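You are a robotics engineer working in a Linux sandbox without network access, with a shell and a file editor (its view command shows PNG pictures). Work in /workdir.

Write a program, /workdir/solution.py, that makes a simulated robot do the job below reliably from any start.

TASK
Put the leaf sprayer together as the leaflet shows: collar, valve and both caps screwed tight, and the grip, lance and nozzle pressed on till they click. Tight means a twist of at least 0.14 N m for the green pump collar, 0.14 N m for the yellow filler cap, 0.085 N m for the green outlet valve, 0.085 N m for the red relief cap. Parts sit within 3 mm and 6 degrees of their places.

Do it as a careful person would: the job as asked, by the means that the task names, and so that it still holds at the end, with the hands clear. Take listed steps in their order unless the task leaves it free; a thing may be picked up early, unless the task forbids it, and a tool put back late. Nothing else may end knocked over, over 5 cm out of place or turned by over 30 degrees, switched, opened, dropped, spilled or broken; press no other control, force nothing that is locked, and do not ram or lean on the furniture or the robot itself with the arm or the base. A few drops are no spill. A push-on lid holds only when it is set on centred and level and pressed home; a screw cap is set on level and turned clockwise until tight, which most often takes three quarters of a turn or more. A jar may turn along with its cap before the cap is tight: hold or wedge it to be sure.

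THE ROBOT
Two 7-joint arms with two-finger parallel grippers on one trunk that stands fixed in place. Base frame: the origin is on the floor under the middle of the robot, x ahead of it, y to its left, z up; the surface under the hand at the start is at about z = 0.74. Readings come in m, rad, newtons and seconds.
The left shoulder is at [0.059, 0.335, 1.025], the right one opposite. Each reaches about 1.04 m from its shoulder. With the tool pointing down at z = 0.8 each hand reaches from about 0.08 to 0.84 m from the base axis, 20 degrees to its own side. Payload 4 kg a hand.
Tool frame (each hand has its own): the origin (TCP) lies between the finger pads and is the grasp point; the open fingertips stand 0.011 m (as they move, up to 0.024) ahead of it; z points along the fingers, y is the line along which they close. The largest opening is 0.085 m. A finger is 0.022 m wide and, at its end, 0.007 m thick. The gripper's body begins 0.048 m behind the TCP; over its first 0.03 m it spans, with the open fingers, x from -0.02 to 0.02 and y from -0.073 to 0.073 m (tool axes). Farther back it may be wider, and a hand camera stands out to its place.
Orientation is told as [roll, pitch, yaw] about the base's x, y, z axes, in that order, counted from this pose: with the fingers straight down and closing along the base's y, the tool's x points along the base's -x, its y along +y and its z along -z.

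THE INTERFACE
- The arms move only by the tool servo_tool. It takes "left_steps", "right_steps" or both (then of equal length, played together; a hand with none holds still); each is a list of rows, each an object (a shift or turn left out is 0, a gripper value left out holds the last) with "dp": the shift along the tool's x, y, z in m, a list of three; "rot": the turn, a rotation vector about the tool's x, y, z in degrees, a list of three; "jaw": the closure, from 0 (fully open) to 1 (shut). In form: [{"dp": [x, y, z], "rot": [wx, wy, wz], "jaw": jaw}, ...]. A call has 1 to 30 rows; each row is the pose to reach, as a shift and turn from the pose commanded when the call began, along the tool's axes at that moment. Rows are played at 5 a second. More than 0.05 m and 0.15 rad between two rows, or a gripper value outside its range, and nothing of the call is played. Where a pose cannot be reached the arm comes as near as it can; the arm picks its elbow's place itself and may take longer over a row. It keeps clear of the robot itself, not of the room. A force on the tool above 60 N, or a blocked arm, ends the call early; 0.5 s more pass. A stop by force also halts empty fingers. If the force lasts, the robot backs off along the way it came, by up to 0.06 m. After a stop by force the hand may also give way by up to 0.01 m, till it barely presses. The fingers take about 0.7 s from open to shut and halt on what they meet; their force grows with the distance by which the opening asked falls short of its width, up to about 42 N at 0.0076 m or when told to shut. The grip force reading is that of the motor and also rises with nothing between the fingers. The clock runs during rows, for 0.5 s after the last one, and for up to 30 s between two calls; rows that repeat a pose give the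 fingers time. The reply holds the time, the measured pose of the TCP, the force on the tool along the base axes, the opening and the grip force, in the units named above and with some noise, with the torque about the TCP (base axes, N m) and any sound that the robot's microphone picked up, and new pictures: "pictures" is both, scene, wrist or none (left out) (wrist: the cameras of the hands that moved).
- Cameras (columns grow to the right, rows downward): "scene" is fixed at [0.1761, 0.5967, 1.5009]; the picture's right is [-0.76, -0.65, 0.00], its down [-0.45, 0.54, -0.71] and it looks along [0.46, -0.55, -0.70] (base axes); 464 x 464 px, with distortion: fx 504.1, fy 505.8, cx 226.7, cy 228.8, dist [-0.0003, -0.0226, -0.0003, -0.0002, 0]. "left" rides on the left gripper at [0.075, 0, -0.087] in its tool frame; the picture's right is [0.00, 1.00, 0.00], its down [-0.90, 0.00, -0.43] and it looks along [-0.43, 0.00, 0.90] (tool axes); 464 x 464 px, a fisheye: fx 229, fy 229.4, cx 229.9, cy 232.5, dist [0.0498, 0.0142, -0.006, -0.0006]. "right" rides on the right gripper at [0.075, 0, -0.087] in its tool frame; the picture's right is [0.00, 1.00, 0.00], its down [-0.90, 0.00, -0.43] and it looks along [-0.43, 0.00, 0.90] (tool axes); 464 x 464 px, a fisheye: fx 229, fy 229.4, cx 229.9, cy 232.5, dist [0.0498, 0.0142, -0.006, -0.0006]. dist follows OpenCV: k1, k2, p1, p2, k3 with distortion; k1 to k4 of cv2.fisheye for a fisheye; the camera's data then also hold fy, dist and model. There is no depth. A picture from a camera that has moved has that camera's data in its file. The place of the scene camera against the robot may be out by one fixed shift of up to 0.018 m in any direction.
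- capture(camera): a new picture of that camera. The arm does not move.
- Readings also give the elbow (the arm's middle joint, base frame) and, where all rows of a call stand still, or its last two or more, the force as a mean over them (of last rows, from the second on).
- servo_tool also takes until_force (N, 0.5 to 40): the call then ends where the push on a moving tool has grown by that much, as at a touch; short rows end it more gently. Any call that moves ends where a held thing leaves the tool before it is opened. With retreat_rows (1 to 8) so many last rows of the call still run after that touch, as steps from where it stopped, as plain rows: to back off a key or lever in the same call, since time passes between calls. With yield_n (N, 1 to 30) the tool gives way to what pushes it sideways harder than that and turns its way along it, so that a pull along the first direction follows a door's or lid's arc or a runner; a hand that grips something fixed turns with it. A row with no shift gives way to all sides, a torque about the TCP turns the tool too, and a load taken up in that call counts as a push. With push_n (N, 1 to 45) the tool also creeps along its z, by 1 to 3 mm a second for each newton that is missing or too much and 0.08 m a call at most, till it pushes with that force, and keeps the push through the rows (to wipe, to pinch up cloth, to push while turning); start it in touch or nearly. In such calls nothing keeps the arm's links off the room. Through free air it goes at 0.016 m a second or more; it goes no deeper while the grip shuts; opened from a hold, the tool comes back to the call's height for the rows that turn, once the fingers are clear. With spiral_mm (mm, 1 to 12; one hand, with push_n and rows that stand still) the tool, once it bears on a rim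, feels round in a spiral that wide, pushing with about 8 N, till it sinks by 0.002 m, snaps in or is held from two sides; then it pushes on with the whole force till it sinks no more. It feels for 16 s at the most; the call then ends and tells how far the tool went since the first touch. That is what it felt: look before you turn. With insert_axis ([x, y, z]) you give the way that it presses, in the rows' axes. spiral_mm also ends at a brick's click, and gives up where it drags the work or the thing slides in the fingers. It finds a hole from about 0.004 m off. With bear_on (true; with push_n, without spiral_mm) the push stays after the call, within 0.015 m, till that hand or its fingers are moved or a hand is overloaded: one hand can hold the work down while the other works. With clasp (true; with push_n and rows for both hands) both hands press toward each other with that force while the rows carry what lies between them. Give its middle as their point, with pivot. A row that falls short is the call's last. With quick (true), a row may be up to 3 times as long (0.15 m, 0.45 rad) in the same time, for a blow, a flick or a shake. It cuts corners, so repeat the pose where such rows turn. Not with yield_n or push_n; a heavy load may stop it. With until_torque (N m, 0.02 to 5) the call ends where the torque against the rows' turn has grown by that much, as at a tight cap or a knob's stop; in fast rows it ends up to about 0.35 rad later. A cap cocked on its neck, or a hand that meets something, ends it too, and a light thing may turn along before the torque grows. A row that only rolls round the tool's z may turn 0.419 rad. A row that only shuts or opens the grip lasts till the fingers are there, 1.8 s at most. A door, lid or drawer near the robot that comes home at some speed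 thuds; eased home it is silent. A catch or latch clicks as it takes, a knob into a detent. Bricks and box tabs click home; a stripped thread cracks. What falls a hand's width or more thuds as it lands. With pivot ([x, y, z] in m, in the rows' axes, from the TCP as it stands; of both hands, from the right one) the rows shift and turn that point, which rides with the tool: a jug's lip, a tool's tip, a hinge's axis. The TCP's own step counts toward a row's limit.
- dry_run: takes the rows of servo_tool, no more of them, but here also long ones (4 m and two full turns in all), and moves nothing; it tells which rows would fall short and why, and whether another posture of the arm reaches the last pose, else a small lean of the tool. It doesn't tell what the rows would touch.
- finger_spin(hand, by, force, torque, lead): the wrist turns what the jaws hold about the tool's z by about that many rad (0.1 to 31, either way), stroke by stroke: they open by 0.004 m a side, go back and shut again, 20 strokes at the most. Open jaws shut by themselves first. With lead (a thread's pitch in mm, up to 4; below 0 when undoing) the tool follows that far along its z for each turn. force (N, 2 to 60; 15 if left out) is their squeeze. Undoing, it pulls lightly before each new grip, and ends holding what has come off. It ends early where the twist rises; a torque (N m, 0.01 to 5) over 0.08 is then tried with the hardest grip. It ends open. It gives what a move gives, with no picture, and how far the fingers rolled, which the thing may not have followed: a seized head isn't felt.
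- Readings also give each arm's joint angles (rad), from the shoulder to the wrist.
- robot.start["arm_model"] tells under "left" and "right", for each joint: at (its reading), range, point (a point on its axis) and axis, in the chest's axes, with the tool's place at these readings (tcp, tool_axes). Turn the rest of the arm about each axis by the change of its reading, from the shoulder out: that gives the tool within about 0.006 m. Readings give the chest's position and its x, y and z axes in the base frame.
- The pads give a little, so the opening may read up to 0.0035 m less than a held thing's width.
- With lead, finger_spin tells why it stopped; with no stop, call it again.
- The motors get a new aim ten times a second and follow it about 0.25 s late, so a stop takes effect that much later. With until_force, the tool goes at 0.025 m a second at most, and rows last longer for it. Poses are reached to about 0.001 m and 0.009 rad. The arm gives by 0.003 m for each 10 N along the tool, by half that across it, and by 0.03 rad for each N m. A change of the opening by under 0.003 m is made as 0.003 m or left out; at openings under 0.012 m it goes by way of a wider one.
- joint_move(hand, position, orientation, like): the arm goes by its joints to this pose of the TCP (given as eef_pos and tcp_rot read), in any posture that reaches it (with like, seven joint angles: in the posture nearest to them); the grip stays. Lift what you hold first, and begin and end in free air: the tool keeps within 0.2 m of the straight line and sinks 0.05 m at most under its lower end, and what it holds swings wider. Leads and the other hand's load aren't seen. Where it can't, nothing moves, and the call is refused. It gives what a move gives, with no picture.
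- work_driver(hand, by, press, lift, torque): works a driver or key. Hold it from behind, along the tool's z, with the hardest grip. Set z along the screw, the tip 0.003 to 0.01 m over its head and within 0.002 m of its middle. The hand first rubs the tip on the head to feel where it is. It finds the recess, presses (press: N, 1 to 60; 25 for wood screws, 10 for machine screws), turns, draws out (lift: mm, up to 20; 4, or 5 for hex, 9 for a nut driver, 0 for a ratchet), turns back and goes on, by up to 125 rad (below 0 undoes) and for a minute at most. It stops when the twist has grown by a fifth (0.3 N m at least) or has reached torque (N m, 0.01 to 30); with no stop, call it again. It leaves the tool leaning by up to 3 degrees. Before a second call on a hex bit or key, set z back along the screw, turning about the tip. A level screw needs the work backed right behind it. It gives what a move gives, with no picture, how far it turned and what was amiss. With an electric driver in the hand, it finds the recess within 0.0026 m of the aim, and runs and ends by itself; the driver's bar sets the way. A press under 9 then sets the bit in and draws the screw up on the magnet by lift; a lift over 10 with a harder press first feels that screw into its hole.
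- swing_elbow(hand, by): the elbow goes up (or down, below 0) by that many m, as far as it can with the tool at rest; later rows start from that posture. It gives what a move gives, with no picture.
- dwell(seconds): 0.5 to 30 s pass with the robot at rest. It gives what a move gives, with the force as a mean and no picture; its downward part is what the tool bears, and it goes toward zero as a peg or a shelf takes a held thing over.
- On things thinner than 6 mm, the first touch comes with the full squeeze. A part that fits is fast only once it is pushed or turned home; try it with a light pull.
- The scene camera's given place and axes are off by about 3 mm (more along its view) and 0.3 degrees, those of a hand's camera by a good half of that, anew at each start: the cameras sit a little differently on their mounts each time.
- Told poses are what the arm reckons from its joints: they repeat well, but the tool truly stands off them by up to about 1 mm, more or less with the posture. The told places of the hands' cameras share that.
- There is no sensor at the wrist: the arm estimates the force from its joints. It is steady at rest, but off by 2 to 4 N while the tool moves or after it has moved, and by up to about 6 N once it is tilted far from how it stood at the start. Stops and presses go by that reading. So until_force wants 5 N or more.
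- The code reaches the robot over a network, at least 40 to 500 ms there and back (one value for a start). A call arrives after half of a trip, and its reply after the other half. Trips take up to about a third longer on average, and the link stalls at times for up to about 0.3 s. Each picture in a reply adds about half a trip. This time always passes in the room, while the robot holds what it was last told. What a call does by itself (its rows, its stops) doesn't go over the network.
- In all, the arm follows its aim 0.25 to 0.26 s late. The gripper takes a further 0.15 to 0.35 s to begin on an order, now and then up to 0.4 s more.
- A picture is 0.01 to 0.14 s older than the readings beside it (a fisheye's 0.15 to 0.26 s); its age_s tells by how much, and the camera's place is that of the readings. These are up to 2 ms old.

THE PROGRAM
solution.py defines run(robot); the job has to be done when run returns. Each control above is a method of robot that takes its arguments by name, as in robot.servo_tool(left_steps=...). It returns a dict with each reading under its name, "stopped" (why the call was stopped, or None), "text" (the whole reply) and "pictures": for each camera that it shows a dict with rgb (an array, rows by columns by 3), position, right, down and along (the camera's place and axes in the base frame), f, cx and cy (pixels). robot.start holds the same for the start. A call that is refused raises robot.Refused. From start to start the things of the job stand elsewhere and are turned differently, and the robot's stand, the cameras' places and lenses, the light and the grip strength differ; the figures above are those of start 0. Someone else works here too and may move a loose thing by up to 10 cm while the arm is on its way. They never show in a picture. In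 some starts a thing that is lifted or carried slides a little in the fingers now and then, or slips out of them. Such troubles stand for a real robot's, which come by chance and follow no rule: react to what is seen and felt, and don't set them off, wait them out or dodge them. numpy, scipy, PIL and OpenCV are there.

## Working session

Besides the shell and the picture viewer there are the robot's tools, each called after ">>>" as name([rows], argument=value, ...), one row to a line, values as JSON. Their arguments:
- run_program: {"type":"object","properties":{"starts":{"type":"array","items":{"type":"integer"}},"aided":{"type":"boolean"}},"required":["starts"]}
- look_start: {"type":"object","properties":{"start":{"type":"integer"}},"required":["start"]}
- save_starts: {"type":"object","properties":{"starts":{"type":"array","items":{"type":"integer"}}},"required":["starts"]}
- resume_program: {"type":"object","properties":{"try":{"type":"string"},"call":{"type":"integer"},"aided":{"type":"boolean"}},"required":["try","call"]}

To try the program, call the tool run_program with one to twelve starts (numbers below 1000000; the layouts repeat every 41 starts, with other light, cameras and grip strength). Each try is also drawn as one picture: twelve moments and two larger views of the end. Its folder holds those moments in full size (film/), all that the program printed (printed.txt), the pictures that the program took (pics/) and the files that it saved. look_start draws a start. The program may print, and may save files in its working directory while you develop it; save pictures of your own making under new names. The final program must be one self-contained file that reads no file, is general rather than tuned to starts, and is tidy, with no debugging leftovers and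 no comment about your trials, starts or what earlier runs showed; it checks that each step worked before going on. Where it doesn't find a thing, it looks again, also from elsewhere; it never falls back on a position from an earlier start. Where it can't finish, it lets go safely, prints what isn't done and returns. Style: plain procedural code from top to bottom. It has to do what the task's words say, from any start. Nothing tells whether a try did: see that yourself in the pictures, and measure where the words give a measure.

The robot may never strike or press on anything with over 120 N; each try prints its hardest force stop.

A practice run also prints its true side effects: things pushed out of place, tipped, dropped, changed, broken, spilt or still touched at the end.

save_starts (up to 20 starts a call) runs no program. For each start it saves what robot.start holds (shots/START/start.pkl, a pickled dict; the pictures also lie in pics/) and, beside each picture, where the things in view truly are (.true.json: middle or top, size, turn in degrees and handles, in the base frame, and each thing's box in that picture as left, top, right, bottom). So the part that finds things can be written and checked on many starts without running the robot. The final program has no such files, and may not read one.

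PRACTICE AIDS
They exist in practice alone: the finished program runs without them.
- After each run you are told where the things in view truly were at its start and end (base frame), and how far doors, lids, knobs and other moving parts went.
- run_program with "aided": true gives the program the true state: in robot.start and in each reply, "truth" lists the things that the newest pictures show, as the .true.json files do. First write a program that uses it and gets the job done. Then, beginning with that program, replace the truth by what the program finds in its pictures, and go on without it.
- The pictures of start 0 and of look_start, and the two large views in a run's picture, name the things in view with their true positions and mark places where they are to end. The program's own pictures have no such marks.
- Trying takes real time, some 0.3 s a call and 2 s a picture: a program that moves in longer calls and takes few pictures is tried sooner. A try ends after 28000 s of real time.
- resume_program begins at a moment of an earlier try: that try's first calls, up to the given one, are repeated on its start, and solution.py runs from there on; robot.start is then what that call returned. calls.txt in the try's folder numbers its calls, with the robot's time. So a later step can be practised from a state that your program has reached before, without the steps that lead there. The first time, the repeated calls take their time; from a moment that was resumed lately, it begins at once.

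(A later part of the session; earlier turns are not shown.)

View /tmp/ma.png

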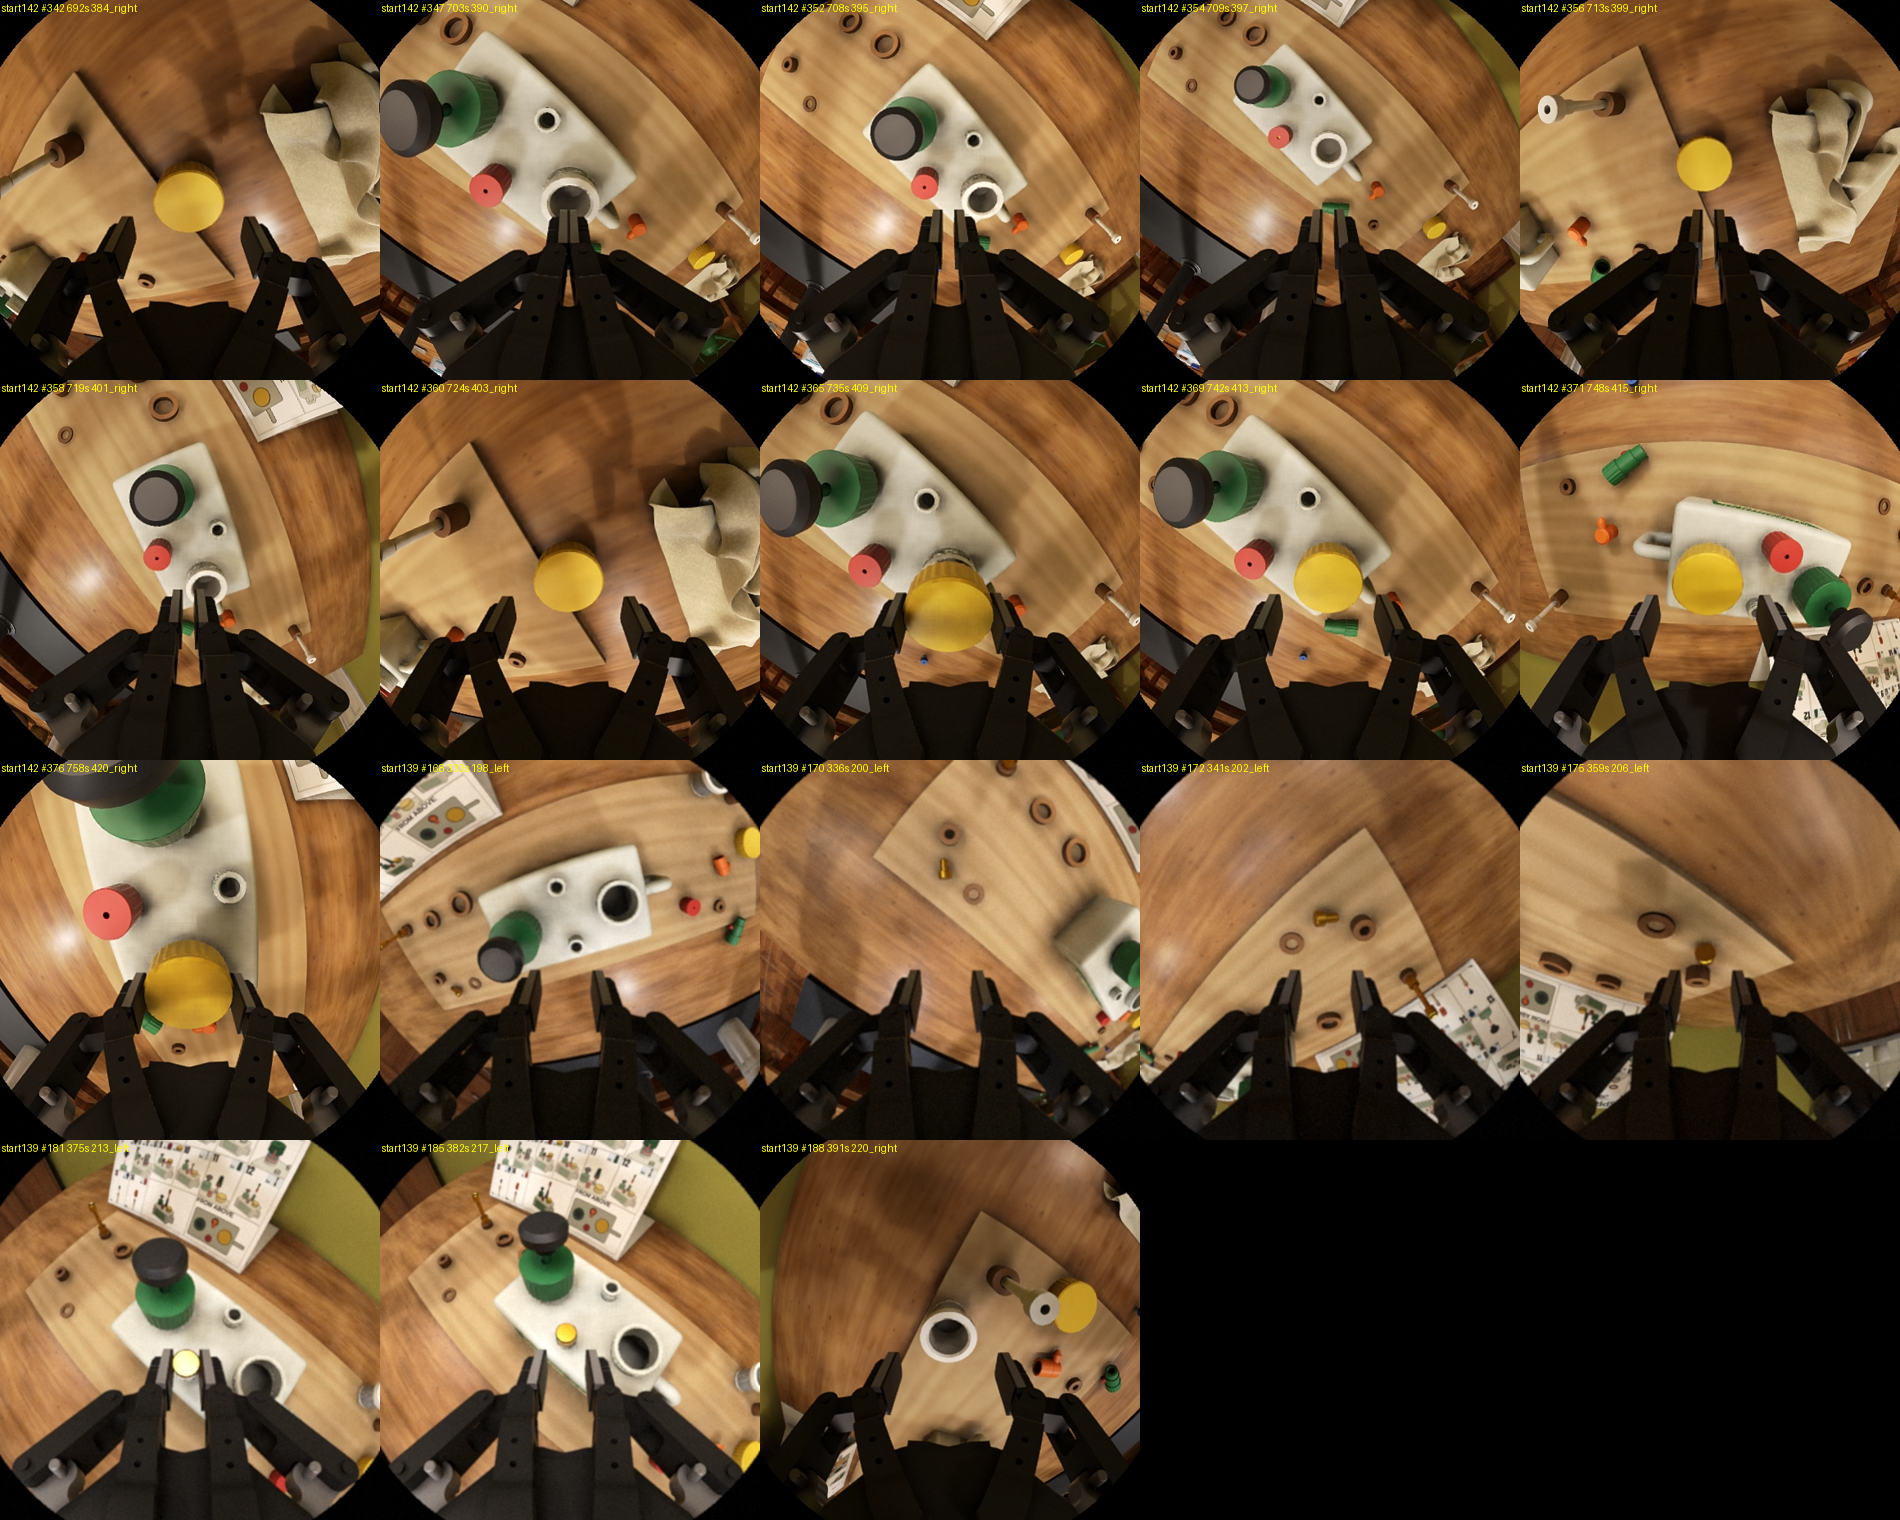

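View /tmp/mb.png

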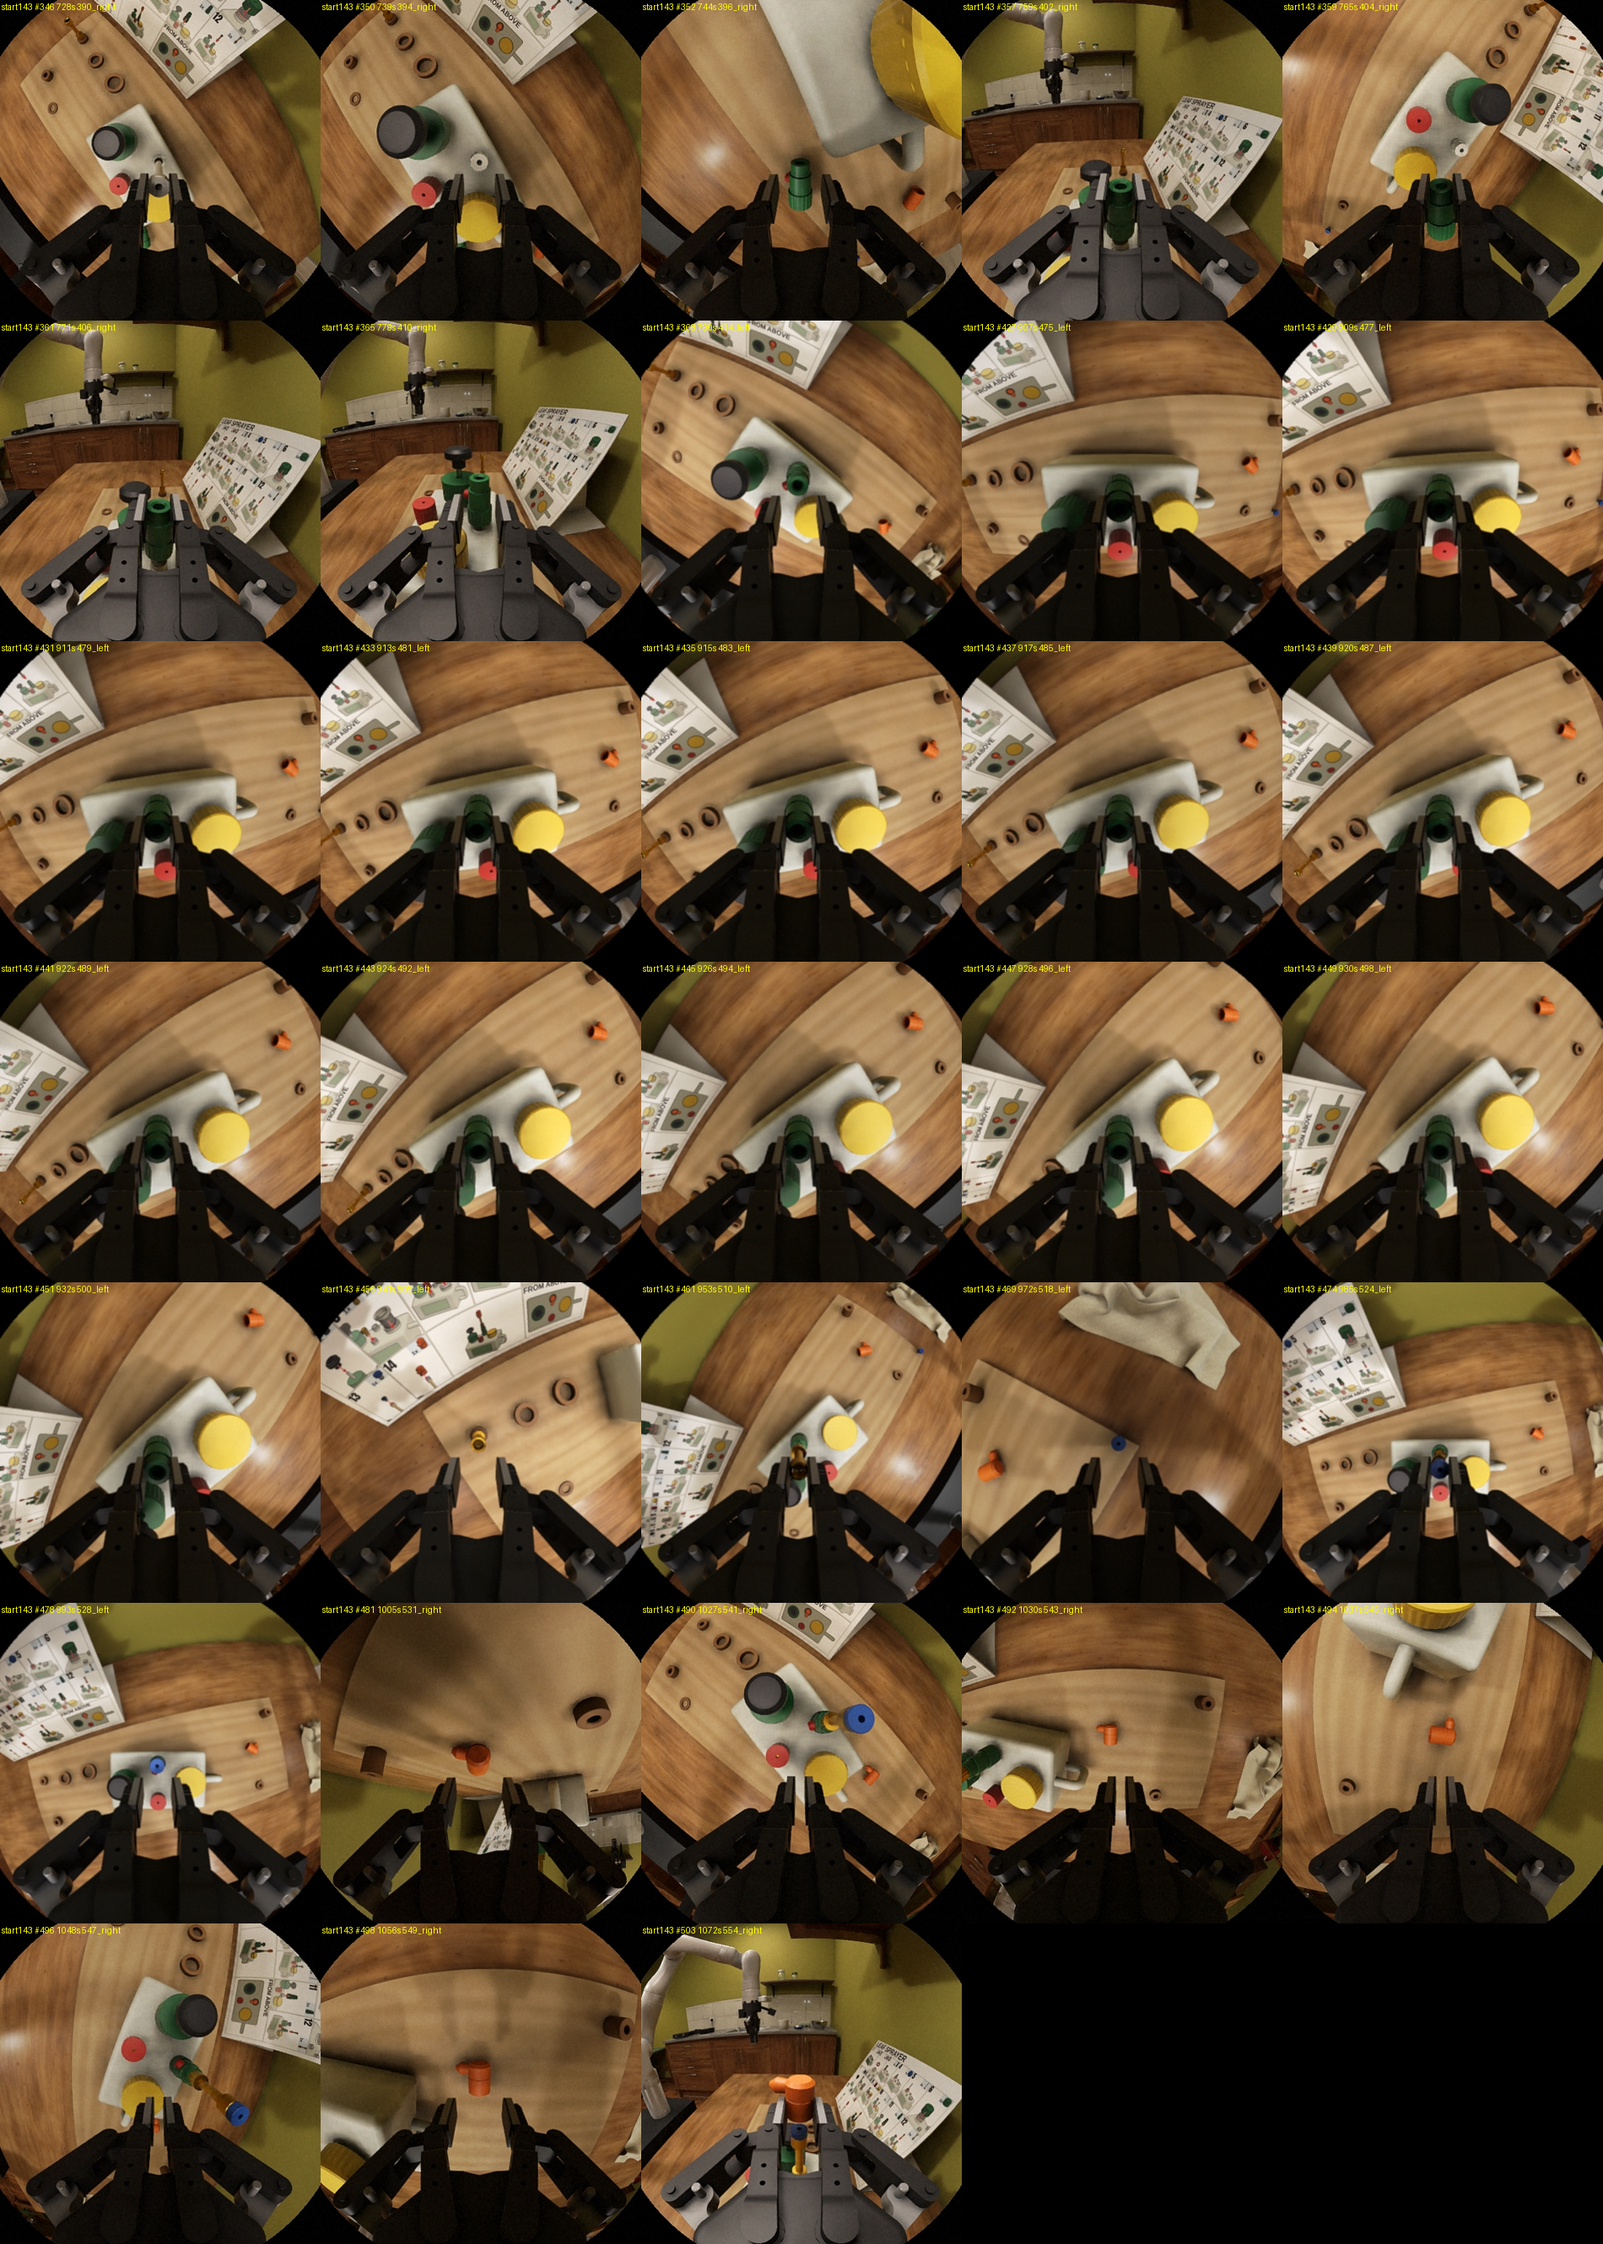

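```bash
cd /workdir && cmp solution.py runs/036_start171/solution.py && echo same-as-run; grep -n -i -E "open\(|pickle|truth|imwrite|\.save\(|debug|trial|start [0-9]|TODO" solution.py; grep -n "^import\|^from" solution.py; grep -n "print(" solution.py; grep -n -i "tight" solution.py; awk '/^def (screw|tighten|turn_)/,/^$/' solution.py | head -120
```

```text
same-as-run
6:import functools
7:import itertools
8:from types import SimpleNamespace
10:import cv2
11:import numpy as np
12:from scipy import ndimage
13:from scipy.spatial.transform import Rotation
452:        print("Trouble:", trouble)
2078:    print("Not done: " + ", ".join(to_do()) if to_do() else "The sprayer is put together.")
30:HOVER, PUSH = 16, 50  # how high above its neck a part is looked at; how far one is pushed out of a tight spot
409:    return [name for name, part in PARTS.items() if name not in (state.tight if "twist" in part else state.mounted)]
1434:    """Ways to hold a part that serve only to get it out of a tight spot: by any of its sections, or end to end."""
1538:                    tight = crowding(tool, grasp.width, extra, solids, own, bold)
1539:                    if tight is not None:
1540:                        taken, price = taken + 1, price + tight + (extra < 16)
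1776:    """Pushes a part out of a tight spot with the shut fingers."""
1964:    """Grips the cap and turns it as far as the hand goes. True if it is tight then.
1967:    The cap is tight where the tank, so held, begins to turn along; that is watched for in small steps.
1991:    """Turns a cap clockwise, stroke by stroke, till it is tight."""
2009:            state.tight.add(name)
2017:    raise Trouble("the %s does not get tight" % name)
2060:    state.tank, state.board, state.album, state.tight = None, None, [], set()
def screw(name):
    """Turns a cap clockwise, stroke by stroke, till it is tight."""
    plan = plan_stroke(name)
    if plan is None:
        raise Trouble("no hand can turn the %s" % name)
    hand = plan.hand
```

```bash
cd /workdir && sed -n 1925,2020p solution.py; grep -n '"twist"\|twist=' solution.py
```

```text
    Too little shows of the ball and the plunger there, so these are first searched for elsewhere.
    """
    if name in ("ball", "plunger"):
        locate(name)
    if "home" in PARTS[name] or not is_over_neck(name):
        return False
    picture, state.mounted[name] = relocate_tank(), on_neck(name, PARTS[name]["rest"])
    if not sits(name, picture):
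        del state.mounted[name]
        return False
    state.loose.pop(name, None)
    return True


# ---------------------------------------------------------------- screwing

def wind(hand, tool, axis, degrees, newtons):
    """Bears down on the gripped cap and turns it clockwise. Gives the tool's new pose."""
    goal = pushing(hand, tool, newtons)
    if gap(goal, state.aim[hand])[0] > 2:
        play(hand, line(state.aim[hand], goal, 5) + [goal])
    way = [shifted(swung(tool, axis, -by), -by / 360 * THREAD_LEAD * Z)
           for by in np.linspace(0, degrees, int(np.ceil(degrees / 8)) + 1)[1:]]
    if not play(hand, [pushing(hand, T, newtons) for T in way + way[-1:]]):
        raise Trouble("the hand was stopped as it turned")
    return way[-1]


def tank_follows(hand, axis, degrees):
    """By how many degrees the tank has turned along with a cap."""
    before = state.tank
    turned = [swung(before, axis, -by) for by in np.arange(min(degrees, 8), degrees + 1, 8)]
    if not track_tank(photograph(hand), turned):
        raise Trouble("the tank is not where it was")
    return wrapped(heading(before[:3, 0]) - heading(state.tank[:3, 0]))


def stroke(name, plan, tool):
    """Grips the cap and turns it as far as the hand goes. True if it is tight then.

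    The hand bears down meanwhile, so that friction holds the tank against twice the twist that is asked for.
    The cap is tight where the tank, so held, begins to turn along; that is watched for in small steps.
    """
    part, hand, axis, left = PARTS[name], plan.hand, (tool @ inverse(plan.grasp))[:3, 3], plan.span
    set_jaws(hand, 0)
    try:
        if not holds(hand, part["width"]):
            raise Trouble("the fingers missed the %s" % name)
        while left >= 4:
            degrees = min(left, np.clip(FREE_TURN - state.turned[name], 4, 110))
            tool = wind(hand, tool, axis, degrees, 2 * part["twist"] / TANK_HOLD - TANK_WEIGHT)
            followed = tank_follows(hand, axis, degrees)
            state.turned[name] += degrees - followed
            state.mounted[name][2, 3] = max(part["rest"] - state.turned[name] / 360 * THREAD_LEAD, part["home"])
            if followed > 0.55 * degrees and left < plan.span:
                return True
            left -= degrees
        return False
    finally:
        ease_off(hand)
        set_jaws(hand, part["width"] + 9)
        settle(hand)


def screw(name):
    """Turns a cap clockwise, stroke by stroke, till it is tight."""
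    plan = plan_stroke(name)
    if plan is None:
        raise Trouble("no hand can turn the %s" % name)
    hand = plan.hand

    def first_pose():
        return state.tank @ on_neck(name, state.mounted[name][2, 3]) @ turn(Z, plan.yaw) @ plan.grasp

    travel(hand, backed(first_pose(), 40), PARTS[name]["width"] + 9)
    for count in range(1000 // plan.span + 1):
        expected = first_pose()
        if not track_tank(photograph(hand)) or gap(expected, first_pose())[0] > (3.5 if count else 8):
            raise Trouble("the tank is not where it was")
        tool = first_pose()
        if feel(hand, *[backed(tool, 32)][count:], tool) > 2.5:
            raise Trouble("the fingers met something on their way to the %s" % name)
        if stroke(name, plan, tool):
            state.tight.add(name)
            glide(hand, backed(state.aim[hand], 40))
            return
        end = state.aim[hand]
        axis, back = (end @ inverse(plan.grasp))[:3, 3], (heading(tool[:3, 1]) - heading(end[:3, 1])) % 360
        way = [swung(end, axis, by) for by in np.linspace(0, back, int(back / 8.2) + 2)[1:]]
        play(hand, way + way[-1:])
        settle(hand)
    raise Trouble("the %s does not get tight" % name)


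# ---------------------------------------------------------------- the job
63:                   width=54, bands=[(0, 33)], neck=PUMP, mouth=167, rest=110.9, drop=1, home=104.9, twist=0.14),
71:                    width=30, bands=[(0, 28)], neck=RELIEF, mouth=122, rest=106.4, drop=1, home=100.4, twist=0.085),
73:                       width=59, bands=[(0, 27)], neck=FILLER, mouth=123, rest=107, drop=1, home=100.9, twist=0.14),
78:                  width=21, bands=[(45, 59)], neck=OUTLET, mouth=122, rest=105.9, drop=1, home=99.9, twist=0.085),
409:    return [name for name, part in PARTS.items() if name not in (state.tight if "twist" in part else state.mounted)]
1558:    low = (part["rest"] if "twist" in part else part.get("home", part["rest"])) + part["drop"]
1976:            tool = wind(hand, tool, axis, degrees, 2 * part["twist"] / TANK_HOLD - TANK_WEIGHT)
2023:    return "home" in PARTS[name] and "twist" not in PARTS[name]
2040:    if "twist" in part:
```

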